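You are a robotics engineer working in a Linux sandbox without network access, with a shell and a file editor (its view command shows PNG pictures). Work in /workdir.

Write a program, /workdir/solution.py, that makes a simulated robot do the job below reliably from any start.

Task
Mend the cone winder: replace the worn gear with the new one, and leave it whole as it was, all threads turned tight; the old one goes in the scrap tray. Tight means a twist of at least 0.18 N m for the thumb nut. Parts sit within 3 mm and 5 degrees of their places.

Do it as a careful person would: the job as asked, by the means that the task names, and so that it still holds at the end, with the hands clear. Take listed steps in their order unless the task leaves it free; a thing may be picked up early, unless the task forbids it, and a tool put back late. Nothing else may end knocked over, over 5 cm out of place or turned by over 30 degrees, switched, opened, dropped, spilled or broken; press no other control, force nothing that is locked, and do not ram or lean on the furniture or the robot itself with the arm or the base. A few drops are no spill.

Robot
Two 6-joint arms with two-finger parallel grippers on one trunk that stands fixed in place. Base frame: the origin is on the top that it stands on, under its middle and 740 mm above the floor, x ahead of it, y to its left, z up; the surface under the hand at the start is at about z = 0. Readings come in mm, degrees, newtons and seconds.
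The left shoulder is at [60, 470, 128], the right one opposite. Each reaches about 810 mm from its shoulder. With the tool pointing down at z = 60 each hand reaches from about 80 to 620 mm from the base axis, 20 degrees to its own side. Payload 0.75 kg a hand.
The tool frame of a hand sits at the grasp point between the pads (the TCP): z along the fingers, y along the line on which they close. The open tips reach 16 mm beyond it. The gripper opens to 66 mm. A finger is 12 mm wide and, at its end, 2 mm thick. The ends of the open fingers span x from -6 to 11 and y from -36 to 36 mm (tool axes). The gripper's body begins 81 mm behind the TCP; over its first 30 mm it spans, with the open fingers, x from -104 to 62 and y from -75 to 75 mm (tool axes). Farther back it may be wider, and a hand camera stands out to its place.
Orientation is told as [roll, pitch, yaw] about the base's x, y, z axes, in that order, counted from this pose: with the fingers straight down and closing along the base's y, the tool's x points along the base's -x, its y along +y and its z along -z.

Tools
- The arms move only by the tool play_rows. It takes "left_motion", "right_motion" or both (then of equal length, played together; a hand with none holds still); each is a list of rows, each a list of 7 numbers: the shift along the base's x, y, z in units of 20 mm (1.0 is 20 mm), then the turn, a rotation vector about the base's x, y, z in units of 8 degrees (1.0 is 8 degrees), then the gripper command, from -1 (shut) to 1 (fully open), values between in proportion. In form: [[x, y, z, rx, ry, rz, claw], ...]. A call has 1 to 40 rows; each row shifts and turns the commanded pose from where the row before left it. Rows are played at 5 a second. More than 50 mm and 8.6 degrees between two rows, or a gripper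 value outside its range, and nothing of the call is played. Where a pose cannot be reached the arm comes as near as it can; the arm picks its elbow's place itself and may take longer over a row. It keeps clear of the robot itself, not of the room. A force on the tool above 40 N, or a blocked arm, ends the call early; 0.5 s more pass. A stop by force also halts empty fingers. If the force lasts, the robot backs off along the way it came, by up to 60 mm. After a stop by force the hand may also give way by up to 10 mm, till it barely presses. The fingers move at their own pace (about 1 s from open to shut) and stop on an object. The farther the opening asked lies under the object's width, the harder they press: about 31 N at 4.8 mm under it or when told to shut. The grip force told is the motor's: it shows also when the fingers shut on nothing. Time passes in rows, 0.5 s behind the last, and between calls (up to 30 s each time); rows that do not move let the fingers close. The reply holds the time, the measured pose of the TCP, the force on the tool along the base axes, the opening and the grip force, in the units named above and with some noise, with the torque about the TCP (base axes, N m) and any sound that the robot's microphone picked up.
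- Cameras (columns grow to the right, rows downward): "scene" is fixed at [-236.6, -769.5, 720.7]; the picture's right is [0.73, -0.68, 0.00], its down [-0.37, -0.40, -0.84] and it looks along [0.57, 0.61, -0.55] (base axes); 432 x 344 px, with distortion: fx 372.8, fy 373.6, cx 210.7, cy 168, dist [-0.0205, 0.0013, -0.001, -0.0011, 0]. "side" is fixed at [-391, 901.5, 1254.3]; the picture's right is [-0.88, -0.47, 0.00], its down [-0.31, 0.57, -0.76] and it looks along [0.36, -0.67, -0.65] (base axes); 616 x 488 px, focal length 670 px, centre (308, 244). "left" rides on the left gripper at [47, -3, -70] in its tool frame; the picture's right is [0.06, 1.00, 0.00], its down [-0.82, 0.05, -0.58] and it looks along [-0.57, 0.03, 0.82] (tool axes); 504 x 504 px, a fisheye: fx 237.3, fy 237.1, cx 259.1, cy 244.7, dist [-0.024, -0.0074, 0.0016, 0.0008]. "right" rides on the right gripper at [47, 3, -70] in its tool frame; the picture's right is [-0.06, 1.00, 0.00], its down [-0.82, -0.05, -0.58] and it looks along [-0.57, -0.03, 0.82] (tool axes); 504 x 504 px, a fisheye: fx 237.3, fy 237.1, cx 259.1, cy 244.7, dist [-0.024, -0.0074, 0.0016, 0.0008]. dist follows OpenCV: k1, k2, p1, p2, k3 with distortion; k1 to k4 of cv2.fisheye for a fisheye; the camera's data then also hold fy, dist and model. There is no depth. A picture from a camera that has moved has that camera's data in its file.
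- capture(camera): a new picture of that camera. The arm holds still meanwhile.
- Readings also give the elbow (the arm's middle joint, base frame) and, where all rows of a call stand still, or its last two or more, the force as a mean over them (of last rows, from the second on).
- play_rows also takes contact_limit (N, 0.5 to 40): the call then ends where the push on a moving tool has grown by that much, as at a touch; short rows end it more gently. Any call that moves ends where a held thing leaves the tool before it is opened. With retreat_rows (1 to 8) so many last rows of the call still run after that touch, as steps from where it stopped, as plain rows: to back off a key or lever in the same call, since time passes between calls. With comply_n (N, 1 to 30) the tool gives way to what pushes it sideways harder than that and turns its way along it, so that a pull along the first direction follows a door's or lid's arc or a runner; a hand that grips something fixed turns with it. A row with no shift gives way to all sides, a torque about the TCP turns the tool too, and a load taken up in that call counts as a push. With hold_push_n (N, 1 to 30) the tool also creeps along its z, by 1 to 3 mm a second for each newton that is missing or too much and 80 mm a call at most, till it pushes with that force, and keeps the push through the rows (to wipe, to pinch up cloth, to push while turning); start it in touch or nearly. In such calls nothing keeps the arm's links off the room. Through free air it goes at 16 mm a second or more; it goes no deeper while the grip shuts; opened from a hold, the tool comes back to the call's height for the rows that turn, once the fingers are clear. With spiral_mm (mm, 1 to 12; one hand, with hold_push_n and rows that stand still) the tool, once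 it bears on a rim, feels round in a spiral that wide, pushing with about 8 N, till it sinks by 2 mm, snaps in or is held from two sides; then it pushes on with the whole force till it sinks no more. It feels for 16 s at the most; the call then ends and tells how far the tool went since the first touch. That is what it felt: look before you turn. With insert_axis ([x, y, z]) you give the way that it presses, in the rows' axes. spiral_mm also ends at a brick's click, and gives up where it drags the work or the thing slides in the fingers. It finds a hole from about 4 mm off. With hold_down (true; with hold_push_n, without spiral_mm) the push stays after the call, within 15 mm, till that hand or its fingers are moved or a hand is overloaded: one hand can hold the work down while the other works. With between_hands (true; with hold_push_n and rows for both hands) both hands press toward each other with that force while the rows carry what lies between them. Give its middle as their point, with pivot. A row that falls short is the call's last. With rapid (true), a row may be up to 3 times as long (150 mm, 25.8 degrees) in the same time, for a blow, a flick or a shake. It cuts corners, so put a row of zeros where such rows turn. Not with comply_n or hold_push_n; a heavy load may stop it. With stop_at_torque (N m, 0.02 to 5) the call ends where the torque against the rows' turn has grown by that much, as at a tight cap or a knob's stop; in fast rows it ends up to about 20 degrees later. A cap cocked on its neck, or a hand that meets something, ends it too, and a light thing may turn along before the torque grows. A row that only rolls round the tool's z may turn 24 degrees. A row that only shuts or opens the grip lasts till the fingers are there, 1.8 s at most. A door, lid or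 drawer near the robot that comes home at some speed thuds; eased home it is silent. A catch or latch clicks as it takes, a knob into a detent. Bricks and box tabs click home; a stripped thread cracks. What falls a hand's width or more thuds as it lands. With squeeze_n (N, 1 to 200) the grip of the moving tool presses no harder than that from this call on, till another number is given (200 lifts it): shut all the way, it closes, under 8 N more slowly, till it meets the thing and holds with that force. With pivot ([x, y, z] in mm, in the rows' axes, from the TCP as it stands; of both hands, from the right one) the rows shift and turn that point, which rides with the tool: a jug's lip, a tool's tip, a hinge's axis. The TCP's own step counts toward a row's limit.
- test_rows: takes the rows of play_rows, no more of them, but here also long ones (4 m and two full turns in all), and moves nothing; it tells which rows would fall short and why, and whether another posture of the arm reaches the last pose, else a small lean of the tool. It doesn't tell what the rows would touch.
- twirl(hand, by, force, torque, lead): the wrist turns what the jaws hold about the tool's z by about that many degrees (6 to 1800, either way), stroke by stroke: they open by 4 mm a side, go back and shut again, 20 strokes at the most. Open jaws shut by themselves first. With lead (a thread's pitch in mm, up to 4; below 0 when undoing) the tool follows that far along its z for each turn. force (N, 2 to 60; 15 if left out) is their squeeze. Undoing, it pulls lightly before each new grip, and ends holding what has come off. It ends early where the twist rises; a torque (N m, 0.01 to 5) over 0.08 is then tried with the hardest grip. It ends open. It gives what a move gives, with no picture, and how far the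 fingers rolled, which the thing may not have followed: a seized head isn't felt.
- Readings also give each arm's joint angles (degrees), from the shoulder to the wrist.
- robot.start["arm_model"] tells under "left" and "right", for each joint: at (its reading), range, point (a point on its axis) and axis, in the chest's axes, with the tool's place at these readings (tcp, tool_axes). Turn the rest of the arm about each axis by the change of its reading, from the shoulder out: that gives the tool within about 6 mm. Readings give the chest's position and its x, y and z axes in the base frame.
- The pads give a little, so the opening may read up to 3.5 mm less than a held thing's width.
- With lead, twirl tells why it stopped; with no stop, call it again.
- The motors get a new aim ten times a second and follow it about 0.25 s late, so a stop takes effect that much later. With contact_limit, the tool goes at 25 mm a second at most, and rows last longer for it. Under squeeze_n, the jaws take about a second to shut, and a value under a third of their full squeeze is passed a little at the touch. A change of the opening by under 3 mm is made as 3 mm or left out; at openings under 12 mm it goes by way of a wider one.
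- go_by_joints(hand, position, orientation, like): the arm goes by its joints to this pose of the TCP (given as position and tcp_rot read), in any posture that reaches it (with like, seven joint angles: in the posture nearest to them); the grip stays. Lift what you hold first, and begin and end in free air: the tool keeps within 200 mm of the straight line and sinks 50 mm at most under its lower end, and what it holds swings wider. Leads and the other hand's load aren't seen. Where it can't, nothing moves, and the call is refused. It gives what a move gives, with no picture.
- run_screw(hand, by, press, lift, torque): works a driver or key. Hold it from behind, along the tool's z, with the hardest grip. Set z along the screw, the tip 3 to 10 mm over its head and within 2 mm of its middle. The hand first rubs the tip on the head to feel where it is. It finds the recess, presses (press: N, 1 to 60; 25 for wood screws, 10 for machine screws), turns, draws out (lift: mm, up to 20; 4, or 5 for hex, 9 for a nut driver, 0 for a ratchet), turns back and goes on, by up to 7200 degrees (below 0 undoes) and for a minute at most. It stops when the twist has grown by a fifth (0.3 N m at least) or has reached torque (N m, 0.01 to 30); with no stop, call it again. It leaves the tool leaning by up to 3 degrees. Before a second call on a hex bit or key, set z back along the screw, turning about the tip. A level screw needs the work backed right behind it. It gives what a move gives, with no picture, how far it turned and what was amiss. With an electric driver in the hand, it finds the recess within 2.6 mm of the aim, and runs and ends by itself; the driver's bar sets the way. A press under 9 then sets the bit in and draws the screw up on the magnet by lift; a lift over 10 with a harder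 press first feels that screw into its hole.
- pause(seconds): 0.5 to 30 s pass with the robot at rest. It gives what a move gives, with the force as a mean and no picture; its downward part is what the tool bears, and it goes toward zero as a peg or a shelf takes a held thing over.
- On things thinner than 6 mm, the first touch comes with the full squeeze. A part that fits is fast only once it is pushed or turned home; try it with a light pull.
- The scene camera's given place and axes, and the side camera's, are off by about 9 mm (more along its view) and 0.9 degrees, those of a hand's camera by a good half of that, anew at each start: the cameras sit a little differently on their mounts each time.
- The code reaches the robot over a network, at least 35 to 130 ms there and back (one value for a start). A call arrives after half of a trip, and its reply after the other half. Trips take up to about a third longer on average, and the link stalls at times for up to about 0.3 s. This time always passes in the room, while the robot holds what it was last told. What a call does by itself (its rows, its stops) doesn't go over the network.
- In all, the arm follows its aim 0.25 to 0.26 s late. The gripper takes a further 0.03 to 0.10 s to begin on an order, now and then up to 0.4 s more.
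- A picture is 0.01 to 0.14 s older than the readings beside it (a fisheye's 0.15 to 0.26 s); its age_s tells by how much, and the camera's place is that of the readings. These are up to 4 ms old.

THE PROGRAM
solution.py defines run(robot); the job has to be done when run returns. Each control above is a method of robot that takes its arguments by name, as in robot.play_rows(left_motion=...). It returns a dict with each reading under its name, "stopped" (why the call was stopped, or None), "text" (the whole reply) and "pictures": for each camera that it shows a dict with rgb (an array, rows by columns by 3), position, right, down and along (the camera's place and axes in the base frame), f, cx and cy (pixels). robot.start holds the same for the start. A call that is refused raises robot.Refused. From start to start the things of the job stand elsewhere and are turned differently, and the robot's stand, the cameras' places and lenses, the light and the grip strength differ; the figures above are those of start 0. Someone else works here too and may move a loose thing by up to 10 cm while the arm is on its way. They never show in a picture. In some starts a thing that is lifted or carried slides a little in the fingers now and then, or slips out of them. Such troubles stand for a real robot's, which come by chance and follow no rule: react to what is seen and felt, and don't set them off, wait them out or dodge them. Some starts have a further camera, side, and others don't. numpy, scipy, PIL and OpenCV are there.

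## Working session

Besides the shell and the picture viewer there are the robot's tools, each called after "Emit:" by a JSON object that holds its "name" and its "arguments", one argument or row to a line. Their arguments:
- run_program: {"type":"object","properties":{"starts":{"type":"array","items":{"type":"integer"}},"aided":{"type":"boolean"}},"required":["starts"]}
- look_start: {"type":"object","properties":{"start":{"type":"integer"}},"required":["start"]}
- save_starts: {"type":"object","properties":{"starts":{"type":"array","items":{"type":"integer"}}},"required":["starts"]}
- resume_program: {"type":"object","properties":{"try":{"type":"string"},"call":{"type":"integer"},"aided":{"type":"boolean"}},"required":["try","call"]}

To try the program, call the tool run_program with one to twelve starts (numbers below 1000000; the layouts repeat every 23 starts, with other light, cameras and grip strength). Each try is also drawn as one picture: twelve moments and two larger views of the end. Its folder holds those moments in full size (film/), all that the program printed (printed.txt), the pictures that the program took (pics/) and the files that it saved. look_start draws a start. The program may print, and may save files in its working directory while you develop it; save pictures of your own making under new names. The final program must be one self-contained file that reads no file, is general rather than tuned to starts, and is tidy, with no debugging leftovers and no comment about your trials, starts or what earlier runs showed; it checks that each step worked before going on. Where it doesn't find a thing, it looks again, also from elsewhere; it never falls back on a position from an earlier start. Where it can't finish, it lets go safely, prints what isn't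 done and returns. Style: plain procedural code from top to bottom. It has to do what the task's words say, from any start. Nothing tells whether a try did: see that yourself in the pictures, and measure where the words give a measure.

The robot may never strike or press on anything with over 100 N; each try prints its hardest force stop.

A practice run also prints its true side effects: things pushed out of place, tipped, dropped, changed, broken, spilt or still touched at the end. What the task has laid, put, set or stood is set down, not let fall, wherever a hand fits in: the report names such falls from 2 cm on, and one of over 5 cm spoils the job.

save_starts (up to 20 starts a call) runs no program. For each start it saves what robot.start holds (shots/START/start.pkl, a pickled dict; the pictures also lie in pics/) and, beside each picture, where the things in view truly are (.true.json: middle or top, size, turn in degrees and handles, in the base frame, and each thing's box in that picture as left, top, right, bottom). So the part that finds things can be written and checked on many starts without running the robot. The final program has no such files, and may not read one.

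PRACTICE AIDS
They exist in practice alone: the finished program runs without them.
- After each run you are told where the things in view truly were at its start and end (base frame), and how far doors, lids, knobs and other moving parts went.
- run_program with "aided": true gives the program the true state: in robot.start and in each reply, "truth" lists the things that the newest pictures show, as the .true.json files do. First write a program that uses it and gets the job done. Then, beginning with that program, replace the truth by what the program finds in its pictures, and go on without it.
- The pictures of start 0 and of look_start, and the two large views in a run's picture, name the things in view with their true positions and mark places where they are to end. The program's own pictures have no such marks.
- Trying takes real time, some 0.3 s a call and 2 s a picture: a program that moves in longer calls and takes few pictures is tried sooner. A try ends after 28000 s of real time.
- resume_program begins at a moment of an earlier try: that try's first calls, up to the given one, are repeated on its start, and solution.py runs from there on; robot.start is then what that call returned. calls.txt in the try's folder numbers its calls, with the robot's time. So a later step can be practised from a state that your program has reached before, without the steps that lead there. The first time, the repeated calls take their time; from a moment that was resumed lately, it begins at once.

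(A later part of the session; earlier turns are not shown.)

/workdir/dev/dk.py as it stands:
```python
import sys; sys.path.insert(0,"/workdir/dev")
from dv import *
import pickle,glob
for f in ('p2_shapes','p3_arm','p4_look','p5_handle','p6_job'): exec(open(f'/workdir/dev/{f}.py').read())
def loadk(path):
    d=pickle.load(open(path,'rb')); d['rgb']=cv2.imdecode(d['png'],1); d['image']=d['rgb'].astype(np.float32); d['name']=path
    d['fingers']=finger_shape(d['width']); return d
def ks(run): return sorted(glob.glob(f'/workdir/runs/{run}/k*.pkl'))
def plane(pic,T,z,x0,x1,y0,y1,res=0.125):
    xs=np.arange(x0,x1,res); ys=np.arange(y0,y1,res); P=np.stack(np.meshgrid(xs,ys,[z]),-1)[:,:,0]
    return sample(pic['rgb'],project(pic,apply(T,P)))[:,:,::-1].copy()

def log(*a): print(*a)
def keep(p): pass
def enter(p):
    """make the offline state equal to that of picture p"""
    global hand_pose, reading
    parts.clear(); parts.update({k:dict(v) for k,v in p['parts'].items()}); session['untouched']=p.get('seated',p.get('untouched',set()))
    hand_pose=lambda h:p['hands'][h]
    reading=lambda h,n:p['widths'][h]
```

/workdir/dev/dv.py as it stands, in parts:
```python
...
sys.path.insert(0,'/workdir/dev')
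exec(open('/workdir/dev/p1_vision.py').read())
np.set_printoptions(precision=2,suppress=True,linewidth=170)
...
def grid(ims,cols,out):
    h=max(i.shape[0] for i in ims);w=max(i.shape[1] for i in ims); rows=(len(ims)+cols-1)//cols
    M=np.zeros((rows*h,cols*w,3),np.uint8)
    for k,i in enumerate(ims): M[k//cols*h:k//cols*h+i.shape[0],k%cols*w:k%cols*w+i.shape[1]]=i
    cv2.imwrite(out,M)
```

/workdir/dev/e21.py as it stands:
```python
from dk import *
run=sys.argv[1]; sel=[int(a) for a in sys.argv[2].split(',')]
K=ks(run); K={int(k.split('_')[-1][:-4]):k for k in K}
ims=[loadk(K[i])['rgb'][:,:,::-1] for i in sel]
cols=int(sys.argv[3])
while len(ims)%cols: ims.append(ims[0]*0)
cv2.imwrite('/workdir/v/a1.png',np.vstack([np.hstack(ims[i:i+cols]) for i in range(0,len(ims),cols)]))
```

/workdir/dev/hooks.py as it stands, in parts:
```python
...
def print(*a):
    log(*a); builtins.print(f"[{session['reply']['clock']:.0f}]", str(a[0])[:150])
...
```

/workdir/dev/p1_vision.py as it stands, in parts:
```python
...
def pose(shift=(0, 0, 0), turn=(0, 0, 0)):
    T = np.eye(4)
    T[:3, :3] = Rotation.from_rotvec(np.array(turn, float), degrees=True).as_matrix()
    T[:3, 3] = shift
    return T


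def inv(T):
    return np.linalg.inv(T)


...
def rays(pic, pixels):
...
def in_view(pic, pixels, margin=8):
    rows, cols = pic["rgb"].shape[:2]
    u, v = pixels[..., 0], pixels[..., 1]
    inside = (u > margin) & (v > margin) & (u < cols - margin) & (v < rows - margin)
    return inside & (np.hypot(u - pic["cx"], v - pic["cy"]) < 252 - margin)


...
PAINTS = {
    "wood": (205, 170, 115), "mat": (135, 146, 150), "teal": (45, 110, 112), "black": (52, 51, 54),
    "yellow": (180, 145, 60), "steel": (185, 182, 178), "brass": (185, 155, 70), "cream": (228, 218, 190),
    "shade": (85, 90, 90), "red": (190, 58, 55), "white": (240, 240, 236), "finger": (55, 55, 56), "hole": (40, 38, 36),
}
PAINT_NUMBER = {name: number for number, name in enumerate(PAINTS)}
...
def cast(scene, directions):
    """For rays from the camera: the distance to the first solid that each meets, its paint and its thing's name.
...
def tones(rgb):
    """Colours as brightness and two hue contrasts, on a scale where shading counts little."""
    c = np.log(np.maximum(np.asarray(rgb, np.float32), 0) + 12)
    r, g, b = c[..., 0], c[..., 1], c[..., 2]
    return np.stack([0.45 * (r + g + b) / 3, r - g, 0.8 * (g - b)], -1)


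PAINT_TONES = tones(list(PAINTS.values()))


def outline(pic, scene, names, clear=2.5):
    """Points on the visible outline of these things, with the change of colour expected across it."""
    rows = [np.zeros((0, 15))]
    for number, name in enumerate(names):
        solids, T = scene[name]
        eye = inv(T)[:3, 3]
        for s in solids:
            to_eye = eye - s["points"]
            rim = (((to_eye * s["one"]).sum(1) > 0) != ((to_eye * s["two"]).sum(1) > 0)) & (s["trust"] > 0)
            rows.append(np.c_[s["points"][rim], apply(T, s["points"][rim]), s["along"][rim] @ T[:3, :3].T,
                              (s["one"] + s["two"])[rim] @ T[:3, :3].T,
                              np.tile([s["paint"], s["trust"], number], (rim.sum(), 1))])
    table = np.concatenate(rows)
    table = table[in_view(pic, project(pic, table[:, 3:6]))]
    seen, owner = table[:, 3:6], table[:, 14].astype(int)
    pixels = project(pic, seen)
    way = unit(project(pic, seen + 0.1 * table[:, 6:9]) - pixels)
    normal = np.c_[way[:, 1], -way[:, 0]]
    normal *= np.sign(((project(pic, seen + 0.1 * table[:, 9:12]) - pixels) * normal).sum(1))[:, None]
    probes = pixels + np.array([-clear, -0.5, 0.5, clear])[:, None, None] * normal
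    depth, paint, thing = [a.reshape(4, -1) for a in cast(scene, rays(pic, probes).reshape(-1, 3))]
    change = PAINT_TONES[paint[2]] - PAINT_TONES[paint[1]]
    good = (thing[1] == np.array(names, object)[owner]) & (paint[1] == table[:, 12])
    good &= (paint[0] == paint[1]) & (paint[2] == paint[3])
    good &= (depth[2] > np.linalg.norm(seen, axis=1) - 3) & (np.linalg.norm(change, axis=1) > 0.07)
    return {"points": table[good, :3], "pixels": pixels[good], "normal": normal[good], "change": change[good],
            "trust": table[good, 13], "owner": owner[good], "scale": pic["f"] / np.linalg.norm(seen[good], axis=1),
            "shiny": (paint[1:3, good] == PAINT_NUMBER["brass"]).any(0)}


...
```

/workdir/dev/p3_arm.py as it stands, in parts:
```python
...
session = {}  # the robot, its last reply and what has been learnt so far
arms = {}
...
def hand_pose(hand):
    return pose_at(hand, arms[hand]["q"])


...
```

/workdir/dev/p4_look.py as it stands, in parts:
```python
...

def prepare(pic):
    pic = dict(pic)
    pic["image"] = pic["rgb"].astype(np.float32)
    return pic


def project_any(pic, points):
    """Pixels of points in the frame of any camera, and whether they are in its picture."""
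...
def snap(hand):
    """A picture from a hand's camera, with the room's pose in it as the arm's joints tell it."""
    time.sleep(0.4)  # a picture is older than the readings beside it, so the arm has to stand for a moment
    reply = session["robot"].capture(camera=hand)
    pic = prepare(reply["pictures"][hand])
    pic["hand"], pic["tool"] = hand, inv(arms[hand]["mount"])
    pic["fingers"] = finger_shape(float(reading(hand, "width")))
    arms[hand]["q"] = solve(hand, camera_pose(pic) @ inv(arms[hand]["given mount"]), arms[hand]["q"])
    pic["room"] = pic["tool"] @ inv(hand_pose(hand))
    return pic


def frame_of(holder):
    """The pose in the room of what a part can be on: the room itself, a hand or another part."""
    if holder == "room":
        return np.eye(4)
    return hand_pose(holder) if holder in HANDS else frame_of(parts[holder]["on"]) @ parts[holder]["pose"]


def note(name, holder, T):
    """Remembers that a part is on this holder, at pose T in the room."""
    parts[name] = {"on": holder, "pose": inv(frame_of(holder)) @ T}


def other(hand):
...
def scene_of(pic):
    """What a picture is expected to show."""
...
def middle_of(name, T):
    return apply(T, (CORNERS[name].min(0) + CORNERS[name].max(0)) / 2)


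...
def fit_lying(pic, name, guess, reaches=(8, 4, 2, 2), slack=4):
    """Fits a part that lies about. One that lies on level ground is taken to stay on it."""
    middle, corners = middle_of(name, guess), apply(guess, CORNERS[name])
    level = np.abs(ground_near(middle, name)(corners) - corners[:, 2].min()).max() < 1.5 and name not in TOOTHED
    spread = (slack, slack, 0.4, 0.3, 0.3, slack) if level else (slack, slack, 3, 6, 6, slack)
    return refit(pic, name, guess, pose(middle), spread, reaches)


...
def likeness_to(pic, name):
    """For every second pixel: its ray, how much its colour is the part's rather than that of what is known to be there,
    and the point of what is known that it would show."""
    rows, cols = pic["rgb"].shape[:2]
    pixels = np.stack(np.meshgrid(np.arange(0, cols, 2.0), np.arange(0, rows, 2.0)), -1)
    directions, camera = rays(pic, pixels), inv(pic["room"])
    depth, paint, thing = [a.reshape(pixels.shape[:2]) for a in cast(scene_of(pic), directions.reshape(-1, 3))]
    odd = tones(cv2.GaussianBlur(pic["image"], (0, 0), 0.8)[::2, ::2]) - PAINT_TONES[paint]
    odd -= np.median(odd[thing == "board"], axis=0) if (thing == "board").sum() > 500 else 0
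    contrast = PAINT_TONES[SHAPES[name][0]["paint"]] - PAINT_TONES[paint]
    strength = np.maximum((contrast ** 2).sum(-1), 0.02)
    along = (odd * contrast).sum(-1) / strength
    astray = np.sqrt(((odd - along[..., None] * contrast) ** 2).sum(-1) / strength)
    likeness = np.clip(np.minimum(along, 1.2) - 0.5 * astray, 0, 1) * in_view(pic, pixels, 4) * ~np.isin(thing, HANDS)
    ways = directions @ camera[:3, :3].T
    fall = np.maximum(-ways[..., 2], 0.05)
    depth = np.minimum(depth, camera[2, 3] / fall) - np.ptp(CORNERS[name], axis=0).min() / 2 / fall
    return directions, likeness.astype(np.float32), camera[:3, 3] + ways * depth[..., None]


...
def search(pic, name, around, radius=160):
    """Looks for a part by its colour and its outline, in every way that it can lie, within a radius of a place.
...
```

```bash
cd /workdir && cp dev/old/final_060.py solution.py && ls runs | tail -30 && ls runs/061_start633 | head -50 && cat runs/061_start633/log.txt | cut -c1-220 | tail -80; cat dev/hooks.py
```

```text
054_start602
055_start602
056_start602
057_start602
058_start602
059_start612
059_start613
059_start614
059_start615
059_start616
059_start617
059_start618
059_start619
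059_start620
059_start621
059_start622
059_start623
060_start624
060_start625
060_start626
060_start627
060_start628
060_start629
060_start630
060_start631
060_start632
060_start633
060_start634
060_start635
061_start633
calls.txt
film
film.png
k0010.8_0.pkl
k0014.1_1.pkl
k0017.4_2.pkl
k0066.1_3.pkl
k0069.3_4.pkl
k0072.6_5.pkl
k0110.5_6.pkl
k0113.7_7.pkl
k0117.9_8.pkl
k0121.5_9.pkl
k0126.5_10.pkl
k0130.9_11.pkl
k0136.5_12.pkl
k0142.0_13.pkl
k0146.2_14.pkl
k0152.0_15.pkl
k0160.7_16.pkl
k0177.6_17.pkl
k0183.1_18.pkl
k0201.6_19.pkl
k0212.4_20.pkl
k0216.7_21.pkl
k0236.4_22.pkl
k0242.8_23.pkl
k0248.0_24.pkl
k0251.5_25.pkl
k0258.8_26.pkl
k0273.7_27.pkl
k0279.1_28.pkl
k0283.2_29.pkl
k0289.6_30.pkl
k0294.4_31.pkl
k0300.4_32.pkl
k0310.3_33.pkl
log.txt
pics
printed.txt
solution.py
state_1.pkl
trace.pkl
[252] search new gear 0.55 [-262.05  115.17   14.44] [-0.    0.26 -0.97] 1 0.0 [-262.07  115.15   14.44] [ 0.    0.26 -0.97]
[252] search new gear 0.55 [-132.68   71.58   14.  ] [-0.    0.2  -0.98] 3 0.02 [-133.12   70.98   13.97] [-0.01  0.2  -0.98]
[252] search new gear 0.54 [-262.11  116.7    14.  ] [ 0.    0.2  -0.98] 0 0.0 [-262.04  116.65   14.  ] [ 0.01  0.2  -0.98]
[252] travel left [-268.  138.  129.] [-133.  105.  130.] 90 at 130
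[252] Looking from elsewhere, as the way is out of the left arm's reach
[252] travel left [-268.  138.  129.] [-15. 330. 130.] 180 at 130
[259] look left bo49/51 ba51/67 br28/39 nu0/0 he0/0 cr0/0 [ 0.48  0.71  0.43 -0.2   0.03  0.16] [-15. 330. 127.] [0.11 0.6  0.01] [0.04 0.04 0.03]
[259] search new gear 0.45 [ 74.73 360.83  14.44] [-0.    0.26 -0.97] 20 0.08 [ 74.16 363.99  14.4 ] [ 0.    0.26 -0.96]
[259] travel left [-14. 331. 128.] [ 74. 399. 155.] 90 at 155
[274] look left bo52/60 ba0/0 br0/0 nu0/0 he0/0 cr0/0 [-0.05  0.16  0.39 -0.02 -0.01 -0.08] [ 75. 399. 153.] [0.04 0.1  0.03] [0.04 0.1  0.03]
[274] search new gear 0.62 [-68.24 331.02  14.44] [-0.    0.26 -0.97] 10 0.05 [-66.86 332.54  14.29] [-0.01  0.27 -0.96]
[274] search new gear 0.6 [-65.75 331.81  14.  ] [-0.    0.2  -0.98] 7 0.04 [-65.44 332.99  13.95] [ 0.    0.21 -0.98]
[274] search new gear 0.6 [-76.27 330.51  12.05] [0. 0. 1.] 5 0.02 [-75.93 330.53  12.04] [-0.  0.  1.]
[274] search new gear 0.59 [-65.42 329.76  14.  ] [ 0.    0.2  -0.98] 4 0.02 [-65.38 330.43  13.99] [-0.01  0.2  -0.98]
[274] search new gear 0.59 [-66.1  333.87  14.  ] [ 0.    0.2  -0.98] 10 0.05 [-64.78 335.35  13.86] [ 0.    0.21 -0.98]
[274] search new gear 0.59 [261.38 440.57  12.05] [0. 0. 1.] 14 0.08 [264.12 439.04  12.25] [ 0.01 -0.01  1.  ]
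[274] search new gear 0.59 [-65.75 331.75  12.05] [ 0.  0. -1.] 3 0.01 [-65.25 332.67  12.  ] [ 0. -0. -1.]
[274] search new gear 0.58 [-63.64 334.65  14.  ] [-0.    0.2  -0.98] 7 0.03 [-62.3 333.7  13.9] [-0.02  0.21 -0.98]
[274] travel left [ 75. 399. 153.] [264. 474. 155.] 90 at 155
[279] look left bo0/0 ba0/0 br0/0 nu0/0 he0/0 cr0/0 [-0.  0. -0.  0.  0. -0.] [264. 474. 152.] [0.04 0.1  0.03] [0.04 0.1  0.03]
[279] search new gear 0.58 [206.58 480.34  12.05] [0. 0. 1.] 20 0.09 [203.22 480.21  11.98] [0.01 0.   1.  ]
[279] search new gear 0.58 [205.03 478.14  14.  ] [ 0.    0.2  -0.98] 21 0.08 [201.84 477.56  13.95] [ 0.02  0.2  -0.98]
[279] search new gear 0.58 [206.63 480.25  14.44] [-0.    0.26 -0.97] 21 0.08 [203.31 478.99  14.41] [-0.01  0.25 -0.97]
[279] search new gear 0.58 [207.18 476.48  14.  ] [-0.    0.2  -0.98] 16 0.06 [208.2  473.42  13.85] [-0.02  0.2  -0.98]
[279] search new gear 0.58 [203.16 477.88  14.44] [-0.    0.26 -0.97] 20 0.07 [200.14 479.85  14.49] [ 0.01  0.25 -0.97]
[279] search new gear 0.58 [205.03 478.14  14.  ] [-0.    0.2  -0.98] 17 0.06 [201.96 477.81  13.97] [-0.01  0.2  -0.98]
[279] search new gear 0.58 [206.86 478.43  12.05] [ 0.  0. -1.] 16 0.06 [203.27 476.82  12.08] [-0.  0. -1.]
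[279] search new gear 0.58 [205.03 478.14  14.  ] [ 0.    0.2  -0.98] 22 0.08 [202.57 478.1   13.96] [ 0.01  0.2  -0.98]
[279] travel left [264. 474. 152.] [203. 515. 155.] 90 at 155
[283] look left bo0/0 ba0/0 br0/0 nu0/0 he0/0 cr0/0 [ 0.  0. -0. -0. -0.  0.] [204. 515. 153.] [0.04 0.1  0.03] [0.04 0.1  0.03]
[283] search new gear 0.69 [234.37 405.1   12.05] [0. 0. 1.] 12 0.05 [233.14 405.12  12.18] [ 0.01 -0.    1.  ]
[283] search new gear 0.67 [230.76 411.38  14.  ] [-0.    0.2  -0.98] 11 0.05 [229.71 411.86  13.99] [ 0.01  0.2  -0.98]
[283] search new gear 0.67 [229.25 409.36  14.44] [-0.    0.26 -0.97] 15 0.08 [227.76 409.95  14.36] [-0.02  0.26 -0.97]
[283] search new gear 0.63 [230.87 409.34  14.  ] [ 0.    0.2  -0.98] 10 0.05 [230.11 410.39  13.92] [-0.02  0.21 -0.98]
[283] search new gear 0.61 [229.18 409.37  12.05] [ 0.  0. -1.] 11 0.05 [229.31 409.8   12.12] [ 0.  0. -1.]
[283] search new gear 0.59 [230.76 411.38  14.  ] [ 0.    0.2  -0.98] 15 0.07 [229.99 412.46  14.  ] [-0.01  0.21 -0.98]
[283] search new gear 0.58 [116.36 420.85  14.44] [-0.    0.26 -0.97] 22 0.08 [119.33 424.55  14.21] [ 0.02  0.26 -0.97]
[283] search new gear 0.58 [114.67 416.11  14.  ] [ 0.    0.2  -0.98] 6 0.03 [116.28 416.76  13.88] [-0.    0.2  -0.98]
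[283] travel left [204. 515. 153.] [130. 185. 130.] 90 at 153
[290] look left bo96/96 ba41/44 br38/39 nu0/0 he0/0 cr0/0 [-0.08  0.2   0.15 -0.02 -0.09  0.05] [131. 183. 127.] [ 0.12  0.27 -0.  ] [0.04 0.1  0.03]
[290] travel left [131. 183. 127.] [-110.  125.  130.] 90 at 140
[294] look left bo71/78 ba25/30 br62/63 nu0/0 he0/0 cr101/104 [-0.04  0.27 -0.33 -0.07 -0.   -0.04] [-111.  124.  130.] [-0.01  0.17 -0.06] [0.04 0.11 0.03]
[294] search new gear 0.63 [-242.78  108.98   14.  ] [ 0.    0.2  -0.98] 7 0.04 [-241.8   109.6    13.92] [ 0.01  0.21 -0.98]
[294] search new gear 0.62 [-245.11  108.48   14.  ] [-0.    0.2  -0.98] 3 0.01 [-244.05  107.82   13.89] [ 0.    0.2  -0.98]
[294] search new gear 0.62 [-244.56  106.62   14.  ] [-0.    0.2  -0.98] 4 0.02 [-245.28  106.86   14.06] [-0.01  0.2  -0.98]
[294] search new gear 0.61 [-242.77  109.01   14.44] [-0.    0.26 -0.97] 5 0.03 [-242.42  108.27   14.38] [ 0.02  0.26 -0.96]
[294] search new gear 0.61 [-249.87  138.17   14.  ] [ 0.    0.2  -0.98] 3 0.01 [-249.15  138.27   13.94] [ 0.01  0.21 -0.98]
[294] search new gear 0.61 [-244.56  106.62   14.  ] [ 0.    0.2  -0.98] 4 0.02 [-245.45  106.89   14.08] [ 0.    0.2  -0.98]
[294] search new gear 0.61 [-249.88  138.15   14.44] [-0.    0.26 -0.97] 4 0.02 [-249.97  137.55   14.43] [-0.01  0.26 -0.97]
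[294] search new gear 0.61 [-263.15  144.9    12.05] [0. 0. 1.] 3 0.02 [-262.35  145.09   11.98] [0. 0. 1.]
[294] travel left [-111.  124.  129.] [100.  35. 130.] 90 at 150
[300] look left bo134/134 ba34/35 br70/78 nu87/108 he18/24 cr0/0 [-0.13 -0.04 -0.15 -0.01 -0.04  0.06] [100.  36. 127.] [ 0.23  0.21 -0.03] [0.05 0.12 0.02]
[300] search new gear 0.64 [ 70.8  -16.62  31.2 ] [-0.09  0.15 -0.98] 12 0.04 [ 71.11 -15.45  31.16] [-0.07  0.15 -0.99]
[300] search new gear 0.59 [ 68.78 -13.61  34.05] [-0.    0.26 -0.97] 12 0.05 [ 69.49 -14.54  34.22] [-0.01  0.26 -0.97]
[300] search new gear 0.59 [ 68.78 -13.61  36.6 ] [ 0.1   0.26 -0.96] 17 0.07 [ 67.95 -13.99  36.85] [ 0.09  0.25 -0.96]
[300] search new gear 0.56 [ 67.02 -16.78  31.16] [ 0.09  0.15 -0.98] 14 0.05 [ 67.93 -18.78  31.17] [ 0.07  0.16 -0.98]
[300] search new gear 0.56 [ 67.02 -16.78  33.83] [ 0.09  0.15 -0.98] 30 0.12 [ 62.36 -16.78  33.82] [ 0.11  0.15 -0.98]
[300] search new gear 0.51 [ 68.2  -13.38  27.39] [ 0.13  0.12 -0.98] 12 0.04 [ 69.32 -14.73  27.61] [ 0.13  0.12 -0.98]
[300] search new gear 0.51 [ 68.2  -13.38  29.81] [ 0.13  0.12 -0.98] 21 0.07 [ 69.63 -14.37  29.81] [ 0.14  0.12 -0.98]
[300] search new gear 0.48 [ 65.18 -14.48  28.14] [-0.13  0.12 -0.98] 16 0.05 [ 66.26 -12.71  27.9 ] [-0.12  0.14 -0.98]
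[300] search new gear 0.48 [ 65.18 -14.48  36.8 ] [-0.13  0.12 -0.98] 20 0.07 [ 67.11 -13.73  36.51] [-0.13  0.11 -0.98]
[300] search new gear 0.46 [ 65.08 -15.1   34.54] [-0.36  0.    0.93] 32 0.1 [ 63.41 -15.36  34.47] [-0.36  0.    0.93]
[300] search new gear 0.46 [ 65.08 -15.1   39.51] [-0.36  0.1   0.93] 35 0.12 [ 64.43 -15.95  39.5 ] [-0.35  0.09  0.93]
[300] travel left [100.  36. 127.] [-110.  365.  130.] 90 at 160
[310] look left bo32/35 ba0/0 br0/0 nu0/0 he0/0 cr0/0 [-0.03  0.11 -0.03  0.02  0.   -0.03] [-111.  366.  129.] [0.06 0.13 0.02] [0.06 0.13 0.02]
[310] search new gear 0.59 [-51.44 272.74  25.62] [-0.01  0.32 -0.95] 10 0.07 [-48.53 271.09  25.75] [ 0.02  0.32 -0.95]
[310] search new gear 0.59 [-51.44 272.74  25.69] [-0.13  0.42 -0.9 ] 9 0.06 [-50.   271.13  25.71] [-0.13  0.42 -0.9 ]
[310] search new gear 0.59 [-47.04 273.74  25.62] [ 0.01  0.32 -0.95] 20 0.12 [-43.52 271.94  25.7 ] [ 0.02  0.32 -0.95]
[310] search new gear 0.59 [-47.04 273.74  25.69] [ 0.13  0.42 -0.9 ] 19 0.13 [-43.82 273.38  25.81] [ 0.12  0.42 -0.9 ]
[310] search new gear 0.57 [-47.04 273.74  25.55] [-0.    0.31 -0.95] 14 0.1 [-45.15 270.84  25.6 ] [-0.02  0.31 -0.95]
[310] search new gear 0.57 [-47.04 273.74  25.34] [-0.    0.26 -0.97] 17 0.12 [-44.71 270.42  25.26] [-0.02  0.27 -0.96]
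[310] search new gear 0.56 [-44.67 262.82  22.95] [0. 0. 1.] 21 0.13 [-42.01 261.48  22.95] [ 0.01 -0.    1.  ]
[310] search new gear 0.52 [-52.69 269.48  25.55] [-0.    0.31 -0.95] 12 0.08 [-50.63 268.64  25.69] [-0.03  0.31 -0.95]
[310] search new gear 0.52 [-52.69 269.48  25.34] [-0.    0.26 -0.97] 11 0.07 [-49.67 268.73  25.47] [-0.02  0.26 -0.97]
[310] search new gear 0.52 [-48.28 270.61  22.95] [ 0.  0. -1.] 21 0.13 [-45.69 267.62  22.88] [-0.01  0.   -1.  ]
[310] search new gear 0.52 [-55.65 269.92  25.62] [ 0.01  0.32 -0.95] 12 0.08 [-53.76 267.71  25.49] [-0.    0.34 -0.94]
[310] search new gear 0.52 [-55.65 269.92  25.69] [ 0.13  0.42 -0.9 ] 15 0.11 [-53.01 268.17  25.68] [ 0.16  0.41 -0.9 ]
[310] search new gear 0.51 [-157.98  386.44   14.  ] [ 0.    0.2  -0.98] 7 0.03 [-158.49  387.78   14.06] [-0.02  0.2  -0.98]
[318] travel left [-111.  366.  160.] [ 20. 230. 195.] 45 at 195
[326] Stopped, as the new gear was not found. Not done: find the new gear; find the scrap tray; take the head off; take the crank off; take the nut off; take the bridge off; put the worn gear in the tray; put the new gea


import pickle
np.set_printoptions(precision=2, suppress=True, linewidth=200)
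KEPT = []
DEV = {"from": None, "step": 0, "truth": True, "until": None}
import builtins
def log(*a):
    with open("log.txt", "a") as f: builtins.print(f"[{session['reply']['clock']:.0f}]", *a, file=f)
def print(*a):
    log(*a); builtins.print(f"[{session['reply']['clock']:.0f}]", str(a[0])[:150])
def keep(pic):
    n = len(KEPT); KEPT.append(n)
    d = {k: v for k, v in pic.items() if k not in ("image", "fingers", "rgb")}
    d["png"] = cv2.imencode(".png", pic["rgb"])[1]
    d["width"] = float(reading(pic["hand"], "width")); d["parts"] = {k: dict(v) for k, v in parts.items()}; d["clock"] = session["reply"]["clock"]
    d["widths"] = {h: float(reading(h, "width")) for h in HANDS}; d["untouched"] = set(session["untouched"]); d["q"] = arms[pic["hand"]]["q"]; d["hands"] = {h: hand_pose(h) for h in HANDS}; d["truth"] = session["reply"].get("truth")
    pickle.dump(d, open(f"k{session['reply']['clock']:06.1f}_{n}.pkl", "wb"))
def status(hand, tag=""):
    r = session["reply"]; T = hand_pose(hand)
    log(tag, hand, T[:3, 3], turn_of(T @ inv(DOWN)), "F", r[hand + "_force"], "M", r[hand + "_moment"], "w", r[hand + "_width"], r[hand + "_grasp_force"], r["stopped"], [l for l in r["text"].split("\n") if not l.startswith(("left_", "right_", "chest", "clock", "left joints", "right joints", "truth"))])
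def truth(*names):
    if "truth" not in session["robot"].start or not DEV["truth"]: return
    r = session["robot"].capture(camera="side" if "side" in session["robot"].start["pictures"] or DEV.get("side") else "scene")
    for t in r.get("truth", {"things": []})["things"] if isinstance(r.get("truth"), dict) else r.get("truth", []):
        if "centre" in t and any(n in t["name"] for n in names): log("TRUE", t["name"], t["centre"], t.get("yaw"), t.get("tilt"))
def save_state(tag):
    pickle.dump(({h: {**a, "grip": tuple(a["grip"])} for h, a in arms.items()}, parts, {k: v for k, v in session.items() if k not in ("robot", "reply")}), open(f"state_{tag}.pkl", "wb")); log("STATE", tag, session["reply"]["clock"])
TRACE = []
_use = use
def use(tool, **arguments):
    r = _use(tool, **arguments)
    TRACE.append({"tool": tool, "args": arguments, "reply": {k: v for k, v in r.items() if k not in ("pictures", "truth")}, "q": {h: arms[h]["q"].copy() for h in HANDS}, "true": {h: hand_pose(h) for h in HANDS}, "aim": {h: arms[h]["aim"].copy() for h in HANDS}})
    return r
def save_trace():
    pickle.dump((TRACE, {h: {**a, "grip": None} for h, a in arms.items()}), open("trace.pkl", "wb"))
def load_state(robot, path):
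    session.update(robot=robot, reply=robot.start)
    a, p, *s = pickle.load(open(path, "rb")); arms.update(a); parts.update(p); session.update(*s)
    for h in HANDS: arms[h]["grip"] = Grip(*arms[h]["grip"])
_persist = persist
def persist(step, *arguments):
    DEV["step"] += 1
    if DEV["from"] and DEV["step"] <= DEV["from"][1]: return
    if DEV["until"] and DEV["step"] > DEV["until"]: return
    if step is not begin: log("STEP", DEV["step"], step.__name__, *arguments)
    _persist(step, *arguments); save_state(DEV["step"])
_run = run
def run(robot):
    global set_up_arm
    if DEV["from"]:
        set_up_arm = lambda h: h == "right" and load_state(robot, f"/workdir/runs/{DEV['from'][0]}/state_{DEV['from'][1]}.pkl")
    try: _run(robot)
    finally: save_trace()
def mean_force(hand):
    play(hand, [row_of(hand, np.zeros(6))] * 3); return session["reply"].get(hand + "_mean force")
```

```bash
cd /workdir/dev && python3 e21.py 061_start633 6,7,9,14,17,18 3
```

```text
(no output)
```

View /workdir/v/a1.png

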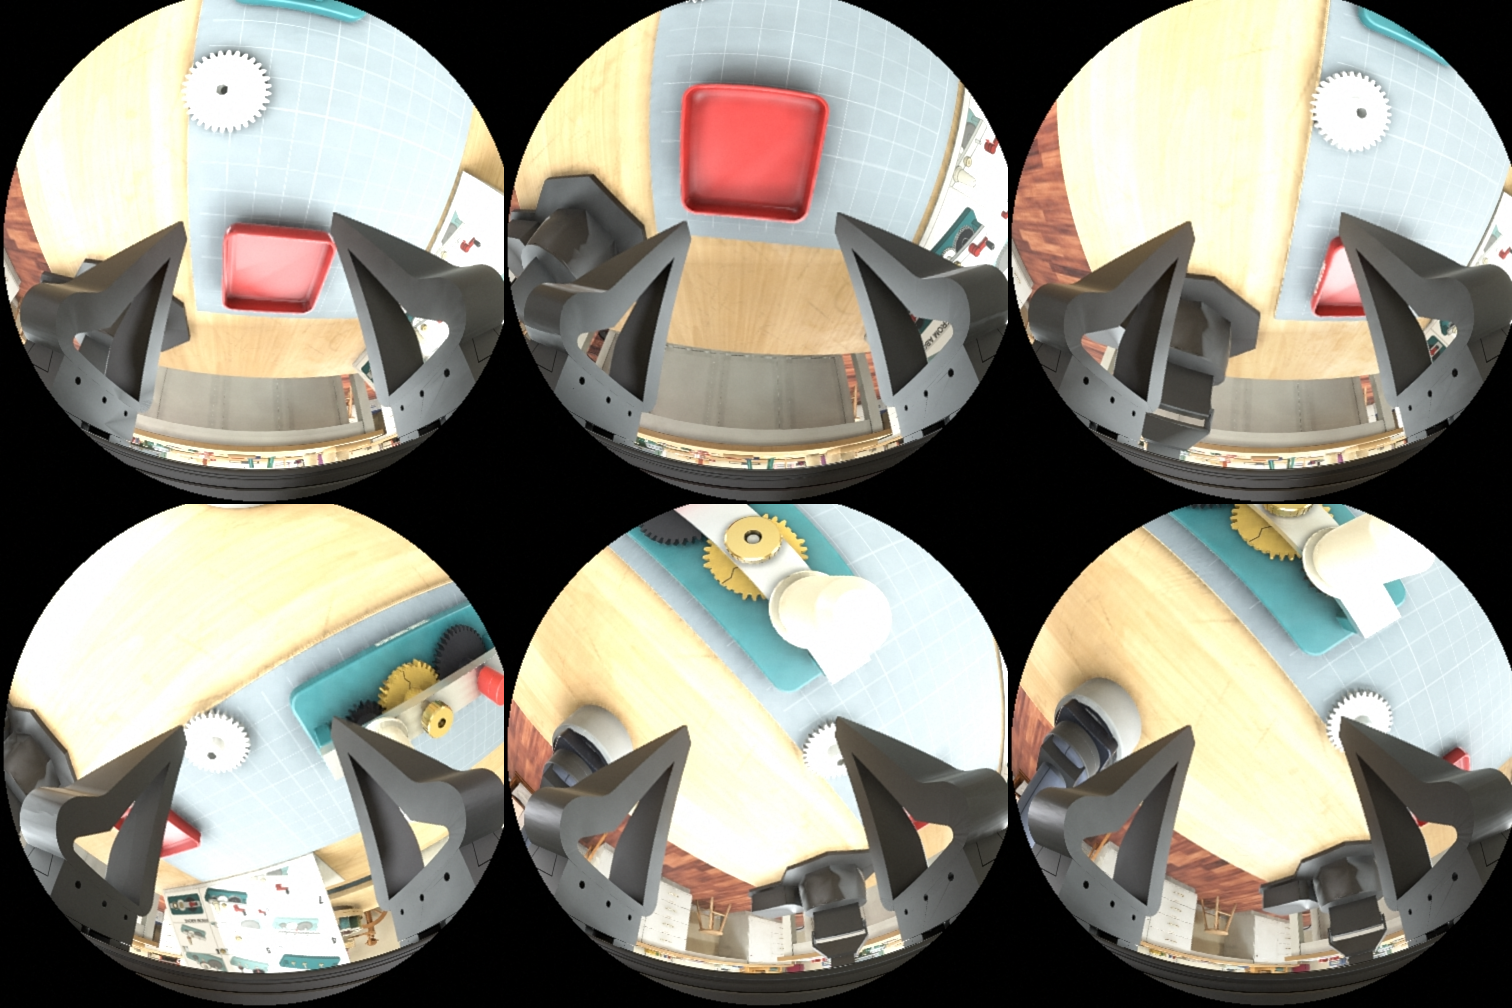

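```bash
cd /workdir && cat dev/dv.py | head -40 && python3 - <<'EOF'
import re
p='/workdir/dev/p1_vision.py'; s=open(p).read()
s=s.replace('''PAINT_TONES = tones(list(PAINTS.values()))


''','')
s=s.replace('change = PAINT_TONES[paint[2]] - PAINT_TONES[paint[1]]','change = pic["paints"][paint[2]] - pic["paints"][paint[1]]')
open(p,'w').write(s)
p='/workdir/dev/p4_look.py'; s=open(p).read()
s=s.replace('''def prepare(pic):
    pic = dict(pic)
    pic["image"] = pic["rgb"].astype(np.float32)
    return pic


''','')
s=s.replace('''    pic = prepare(reply["pictures"][hand])
    pic["hand"], pic["tool"] = hand, inv(arms[hand]["mount"])
''','''    pic = dict(reply["pictures"][hand], hand=hand, tool=inv(arms[hand]["mount"]))
    pic["image"] = pic["rgb"].astype(np.float32)
''')
s=s.replace('''    pic["room"] = pic["tool"] @ inv(hand_pose(hand))
    return pic


def frame_of''','''    pic["room"] = pic["tool"] @ inv(hand_pose(hand))
    pic["paints"] = exposed_paints(pic)
    return pic


def exposed_paints(pic):
    """The tones to be expected of the paints. The board tells how bright a picture is; in a bright one, pale paints
    fade towards the same white."""
    rows, cols = pic["rgb"].shape[:2]
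    pixels = np.stack(np.meshgrid(range(0, cols, 12), range(0, rows, 12)), -1).reshape(-1, 2)
    u, v = pixels[in_view(pic, pixels) & (cast(scene_of(pic), rays(pic, pixels))[2] == "board")].T
    gain = np.median(pic["image"][v, u].sum(1)) / sum(PAINTS["mat"]) if len(u) > 20 else 1.0
    return tones(np.minimum(max(gain, 1.0) * np.array(list(PAINTS.values())), 255))


def frame_of''')
s=s.replace('PAINT_TONES[','pic["paints"][')
open(p,'w').write(s)
EOF
grep -n "PAINT_TONES\|prepare(" dev/*.py
```

```text
import sys,json,os
sys.path.insert(0,'/workdir/dev')
exec(open('/workdir/dev/p1_vision.py').read())
np.set_printoptions(precision=2,suppress=True,linewidth=170)
def load(path):
    path=path[:-4] if path.endswith('.png') else path
    d=json.load(open(path+'.json'))
    for k in ('position','right','down','along','dist'):
        if k in d: d[k]=np.array(d[k],float)
    d['rgb']=cv2.imread(path+'.png')[:,:,::-1].copy(); d['image']=d['rgb'].astype(np.float32); d['name']=path
    return d
def draw(pic,scene,whiches,sc=3,crop=None,edges=True,allrim=False):
    im=cv2.resize(pic['rgb'][:,:,::-1],None,fx=sc,fy=sc,interpolation=cv2.INTER_CUBIC)
    def pt(p): return tuple(int(round(x)) for x in (np.array(p)+0.5)*sc-0.5)
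    for w in whiches:
        if allrim:
            solids,T=scene[w]; eye=inv(T)[:3,3]
            for s in solids:
                sight=eye-s['points']; rim=((sight*s['one']).sum(1)>0)!=((sight*s['other']).sum(1)>0)
                for p in project(pic,apply(T,s['points'][rim])): cv2.circle(im,pt(p),1,(255,0,255),-1)
            continue
        L=outline(pic,scene,[w])
        if not len(L['points']): continue
        o,c=find_edges(pic,L,2)
        for p,n,oo,cc in zip(L['pixels'],L['normal'],o,c):
            col=(0,255,0) if cc>0 and abs(oo)<0.5 else (0,200,255) if cc>0 and abs(oo)<1 else (0,0,255) if cc>0 else (255,0,255)
            cv2.circle(im,pt(p),1,col,-1)
    if crop: im=im[int(crop[1]*sc):int(crop[3]*sc),int(crop[0]*sc):int(crop[2]*sc)]
    cv2.putText(im,pic.get('name','')[-22:],(3,14),0,0.5,(0,255,255),1)
    return im
def grid(ims,cols,out):
    h=max(i.shape[0] for i in ims);w=max(i.shape[1] for i in ims); rows=(len(ims)+cols-1)//cols
    M=np.zeros((rows*h,cols*w,3),np.uint8)
    for k,i in enumerate(ims): M[k//cols*h:k//cols*h+i.shape[0],k%cols*w:k%cols*w+i.shape[1]]=i
    cv2.imwrite(out,M)
dev/m3.py:29:        set_up_arm(h); pic=prepare(st['pictures'][h]); pic['fingers']=finger_shape(66); pic['hand']=h
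```

```bash
cd /workdir && cat >> dev/dk.py <<'EOF'
    p['paints']=exposed_paints(p)
PLAIN=tones(list(PAINTS.values()))
EOF
cat > dev/e28.py <<'EOF'
exec(open("/workdir/dev/dk.py").read())
np.set_printoptions(precision=2, suppress=True, linewidth=200)
L=[]
def log(*a): L.append(a)
run=sys.argv[1]; sel=[int(a) for a in sys.argv[2].split(',')]
K={int(k.split('_')[-1][:-4]):k for k in ks(run)}
for i in sel:
    p=loadk(K[i]); enter(p); session['last seen']={}
    g=(np.exp(p['paints'][PAINT_NUMBER['black'],0]/0.45)-12)/52.3
    for tag,pa in (('old',PLAIN),('new',p['paints'])):
        q={**p,'paints':pa}; L.clear()
        f=search(q,'new gear',hand_pose(p['hand'])[:2,3],200)
        best=max(L,key=lambda a:a[6]) if L else None
        print(i,tag,'gain %.2f'%g,f and (f[0],middle_of('new gear',f[2]),f[2][:3,2]),best and (best[2],best[5],best[6]),flush=True)
EOF
python3 dev/e28.py 061_start633 6,7,8,9,10,12,14,17,18
```

```text
6 old gain 1.69 None None
6 new gain 1.69 (False, array([   5.52, -320.06,   25.36]), array([ 0.  ,  0.3 , -0.95])) (0.78, 29, 0.14)
7 old gain 1.38 (False, array([ -88.87, -277.15,   16.29]), array([ 0.59, -0.  , -0.81])) (0.59, 1, 0.01)
7 new gain 1.38 (False, array([ -88.39, -278.81,   16.76]), array([ 0.59, -0.15, -0.79])) (0.61, 7, 0.05)
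8 old gain 1.73 (False, array([-112.65, -208.73,   14.  ]), array([ 0.1 ,  0.18, -0.98])) (0.52, 9, 0.03)
8 new gain 1.73 (False, array([-238.28, -250.99,   13.72]), array([ 0.13, -0.17, -0.98])) (0.55, 16, 0.09)
9 old gain 1.66 (False, array([-244.01, -237.76,   14.  ]), array([ 0.18, -0.1 , -0.98])) (0.57, 0, 0.0)
9 new gain 1.66 (False, array([-243.22, -237.37,   14.36]), array([ 0.27,  0.  , -0.96])) (0.57, 13, 0.07)
10 old gain 1.48 (False, array([-260.54, -132.71,   12.05]), array([-0., -0.,  1.])) (0.51, 0, 0.0)
10 new gain 1.48 (False, array([-260.34, -134.67,   11.98]), array([-0., -0.,  1.])) (0.52, 16, 0.07)
12 old gain 1.65 (False, array([-298.6 , -180.36,   12.05]), array([ 0., -0.,  1.])) (0.54, 0, 0.0)
12 new gain 1.65 (False, array([-35.77, -63.03, 104.28]), array([ 0.84,  0.21, -0.5 ])) (0.53, 15, 0.1)
14 old gain 1.68 (False, array([-236.46, -315.93,   12.06]), array([-0.,  0.,  1.])) (0.49, 0, 0.0)
14 new gain 1.68 (False, array([-237.58, -317.29,   12.56]), array([-0.  ,  0.01,  1.  ])) (0.5, 11, 0.06)
17 old gain 1.72 (False, array([-66.6 , -61.06,  31.61]), array([ 0.77, -0.22, -0.6 ])) (0.61, 6, 0.03)
17 new gain 1.72 (False, array([-244.83,  -19.11,   12.13]), array([-0.,  0.,  1.])) (0.58, 30, 0.2)
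18 old gain 1.60 (False, array([-245.33,  -25.18,   11.4 ]), array([ 0.02, -0.01,  1.  ])) (0.7, 27, 0.15)
18 new gain 1.60 (False, array([-226.07,  -26.31,   14.03]), array([ 0.08, -0.21, -0.97])) (0.74, 27, 0.14)
```

```bash
cd /workdir && cat > dev/e29.py <<'EOF'
exec(open("/workdir/dev/dk.py").read())
run=sys.argv[1]; sel=[int(a) for a in sys.argv[2].split(',')]; name=sys.argv[3] if len(sys.argv)>3 else 'new gear'
K={int(k.split('_')[-1][:-4]):k for k in ks(run)}; ims=[];ims2=[]
for i in sel:
    p=loadk(K[i]); enter(p)
    l=likeness_to(p,name)[1]
    ims.append(p['rgb'][:,:,::-1]); ims2.append(cv2.cvtColor(cv2.resize((l*255).astype(np.uint8),(504,504)),cv2.COLOR_GRAY2BGR))
    if i==6: print(p['rgb'][100,240],p['rgb'][100,290],p['rgb'][150,240],p['rgb'][100,150],p['rgb'][280,210],p['rgb'][100,420])
grid(ims+ims2,len(sel),'/workdir/v/a1.png')
EOF
python3 dev/e29.py 061_start633 6,9,14
```

```text
[255 255 254] [227 245 248] [236 254 255] [255 255 249] [206 220 226] [231 249 254]
```

View /workdir/v/a1.png

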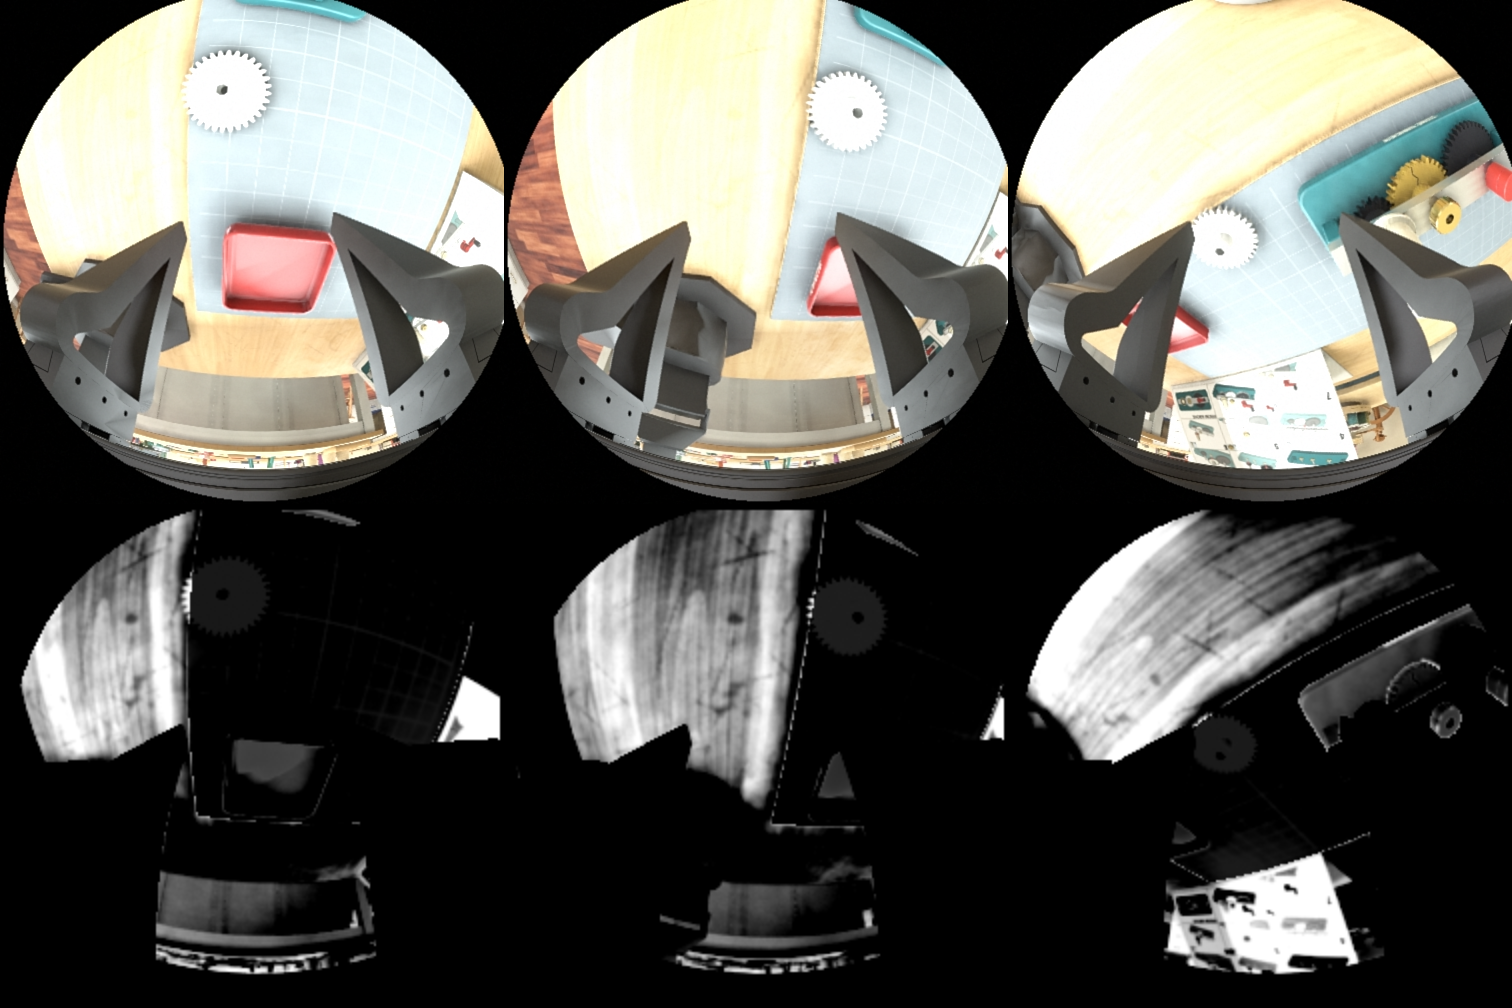

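```bash
cd /workdir && grep -h "new gear" runs/061_start633/printed.txt | head -3; cat > dev/e30.py <<'EOF'
exec(open("/workdir/dev/dk.py").read())
np.set_printoptions(precision=2, suppress=True, linewidth=200)
def log(*a): pass
run='061_start633'
K={int(k.split('_')[-1][:-4]):k for k in ks(run)}
p=loadk(K[6]); enter(p)
cam=inv(p['room']); w=cam[:3,:3]@rays(p,np.array([227.,91])); place=cam[:3,3]+w*(19-cam[2,3])/w[2]; print(place)
for i in (0,1,2,6,9,14,17,18):
    p=loadk(K[i]); enter(p)
    out=[]
    for g in (1,1.3,1.4,1.5,1.6,1.7):
        q={**p,'paints':tones(np.minimum(g*np.array(list(PAINTS.values())),255))}
        c,s,T=fit_lying(q,'new gear',pose((*place[:2],11)),(10, 8, 6, 4, 2, 2), 10)
        out.append(f"{g}: {c} {s:.2f} {T[:3,3].round(1)}")
    print(i,*out,sep=' | ')
EOF
python3 dev/e30.py
```

```text
[326] Stopped, as the new gear was not found. Not done: find the new gear; find the scrap tray; take the head off; take the crank off; take the nut off; tak
[ -43.13 -182.67   19.  ]
0 | 1: 126 0.71 [ -43.4 -193.5   10.1] | 1.3: 128 0.73 [ -43.4 -193.5   10.1] | 1.4: 129 0.73 [ -43.4 -193.5   10.1] | 1.5: 132 0.74 [ -43.5 -193.4   10.2] | 1.6: 129 0.73 [ -43.5 -193.5   10.1] | 1.7: 110 0.61 [ -43.  -193.1   10.3]
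1 | 1: 142 0.77 [ -40.4 -189.3    9.4] | 1.3: 140 0.76 [ -40.4 -189.2    9.4] | 1.4: 139 0.76 [ -40.4 -189.3    9.4] | 1.5: 139 0.75 [ -40.5 -189.3    9.4] | 1.6: 138 0.74 [ -40.5 -189.3    9.4] | 1.7: 106 0.56 [ -40.4 -188.8    9.7]
2 | 1: 186 0.90 [ -41.3 -183.2    8.2] | 1.3: 183 0.88 [ -41.3 -183.2    8.2] | 1.4: 175 0.85 [ -41.3 -183.2    8.3] | 1.5: 177 0.85 [ -41.3 -183.2    8.3] | 1.6: 174 0.84 [ -41.3 -183.2    8.3] | 1.7: 113 0.51 [ -41.5 -183.2    9.1]
6 | 1: 291 0.96 [ -44.8 -182.1   13.2] | 1.3: 291 0.96 [ -44.8 -182.2   13.3] | 1.4: 290 0.96 [ -44.8 -182.2   13.3] | 1.5: 289 0.96 [ -44.8 -182.2   13.3] | 1.6: 288 0.96 [ -44.8 -182.2   13.3] | 1.7: 274 0.91 [ -44.8 -182.2   13.2]
9 | 1: 249 0.97 [ -45.1 -182.    12.3] | 1.3: 250 0.97 [ -45.2 -182.    12.4] | 1.4: 250 0.97 [ -45.1 -182.    12.3] | 1.5: 250 0.97 [ -45.1 -182.    12.3] | 1.6: 250 0.97 [ -45.1 -182.    12.3] | 1.7: 242 0.94 [ -45.1 -182.    12.2]
14 | 1: 113 0.58 [ -44.9 -182.5   11.6] | 1.3: 141 0.72 [ -44.7 -182.5   11.7] | 1.4: 145 0.74 [ -44.6 -182.6   11.6] | 1.5: 148 0.76 [ -44.6 -182.6   11.6] | 1.6: 154 0.79 [ -44.5 -182.6   11.5] | 1.7: 147 0.75 [ -44.5 -182.6   11.5]
17 | 1: 36 0.30 [ -44.5 -182.2   11.2] | 1.3: 48 0.41 [ -44.6 -182.3   11.3] | 1.4: 56 0.47 [ -44.7 -182.5   11.3] | 1.5: 65 0.55 [ -44.7 -182.8   11.3] | 1.6: 67 0.57 [ -44.8 -182.9   11.2] | 1.7: 60 0.52 [ -44.5 -183.2   11.1]
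18 | 1: 91 0.71 [ -44.8 -184.    11.6] | 1.3: 95 0.74 [ -44.9 -184.    11.7] | 1.4: 95 0.74 [ -44.9 -183.9   11.7] | 1.5: 93 0.73 [ -44.8 -184.    11.7] | 1.6: 96 0.75 [ -44.9 -184.    11.7] | 1.7: 71 0.54 [ -44.9 -184.1   11.2]
```

```bash
cd /workdir && python3 - <<'EOF'
p='/workdir/dev/p4_look.py'; s=open(p).read()
s=s.replace('np.minimum(max(gain, 1.0) * np.array','np.minimum(np.clip(gain, 1, 1.55) * np.array')
s=s.replace('strength = np.maximum((contrast ** 2).sum(-1), 0.02)','strength = np.maximum((contrast ** 2).sum(-1), 0.008)')
open(p,'w').write(s)
EOF
python3 dev/e29.py 061_start633 6,9,14; python3 dev/e28.py 061_start633 6,9,14,17,18
```

```text
[255 255 254] [227 245 248] [236 254 255] [255 255 249] [206 220 226] [231 249 254]
6 old gain 1.55 None None
6 new gain 1.55 None None
9 old gain 1.55 (False, array([-244.01, -237.76,   14.  ]), array([ 0.18, -0.1 , -0.98])) (0.57, 0, 0.0)
9 new gain 1.55 (True, array([ -45.19, -181.8 ,   24.3 ]), array([-0.  ,  0.01,  1.  ])) (0.78, 251, 0.97)
14 old gain 1.55 (False, array([-236.46, -315.93,   12.06]), array([-0.,  0.,  1.])) (0.49, 0, 0.0)
14 new gain 1.55 (False, array([-236.98, -318.69,   12.44]), array([0.  , 0.01, 1.  ])) (0.49, 5, 0.03)
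17 old gain 1.55 (False, array([-66.6 , -61.06,  31.61]), array([ 0.77, -0.22, -0.6 ])) (0.61, 6, 0.03)
17 new gain 1.55 (False, array([-66.65, -58.12,  31.68]), array([ 0.76, -0.24, -0.6 ])) (0.48, 31, 0.17)
18 old gain 1.55 (False, array([-245.33,  -25.18,   11.4 ]), array([ 0.02, -0.01,  1.  ])) (0.7, 27, 0.15)
18 new gain 1.55 (False, array([-226.34,  -26.29,   14.06]), array([ 0.08, -0.21, -0.97])) (0.66, 28, 0.15)
```

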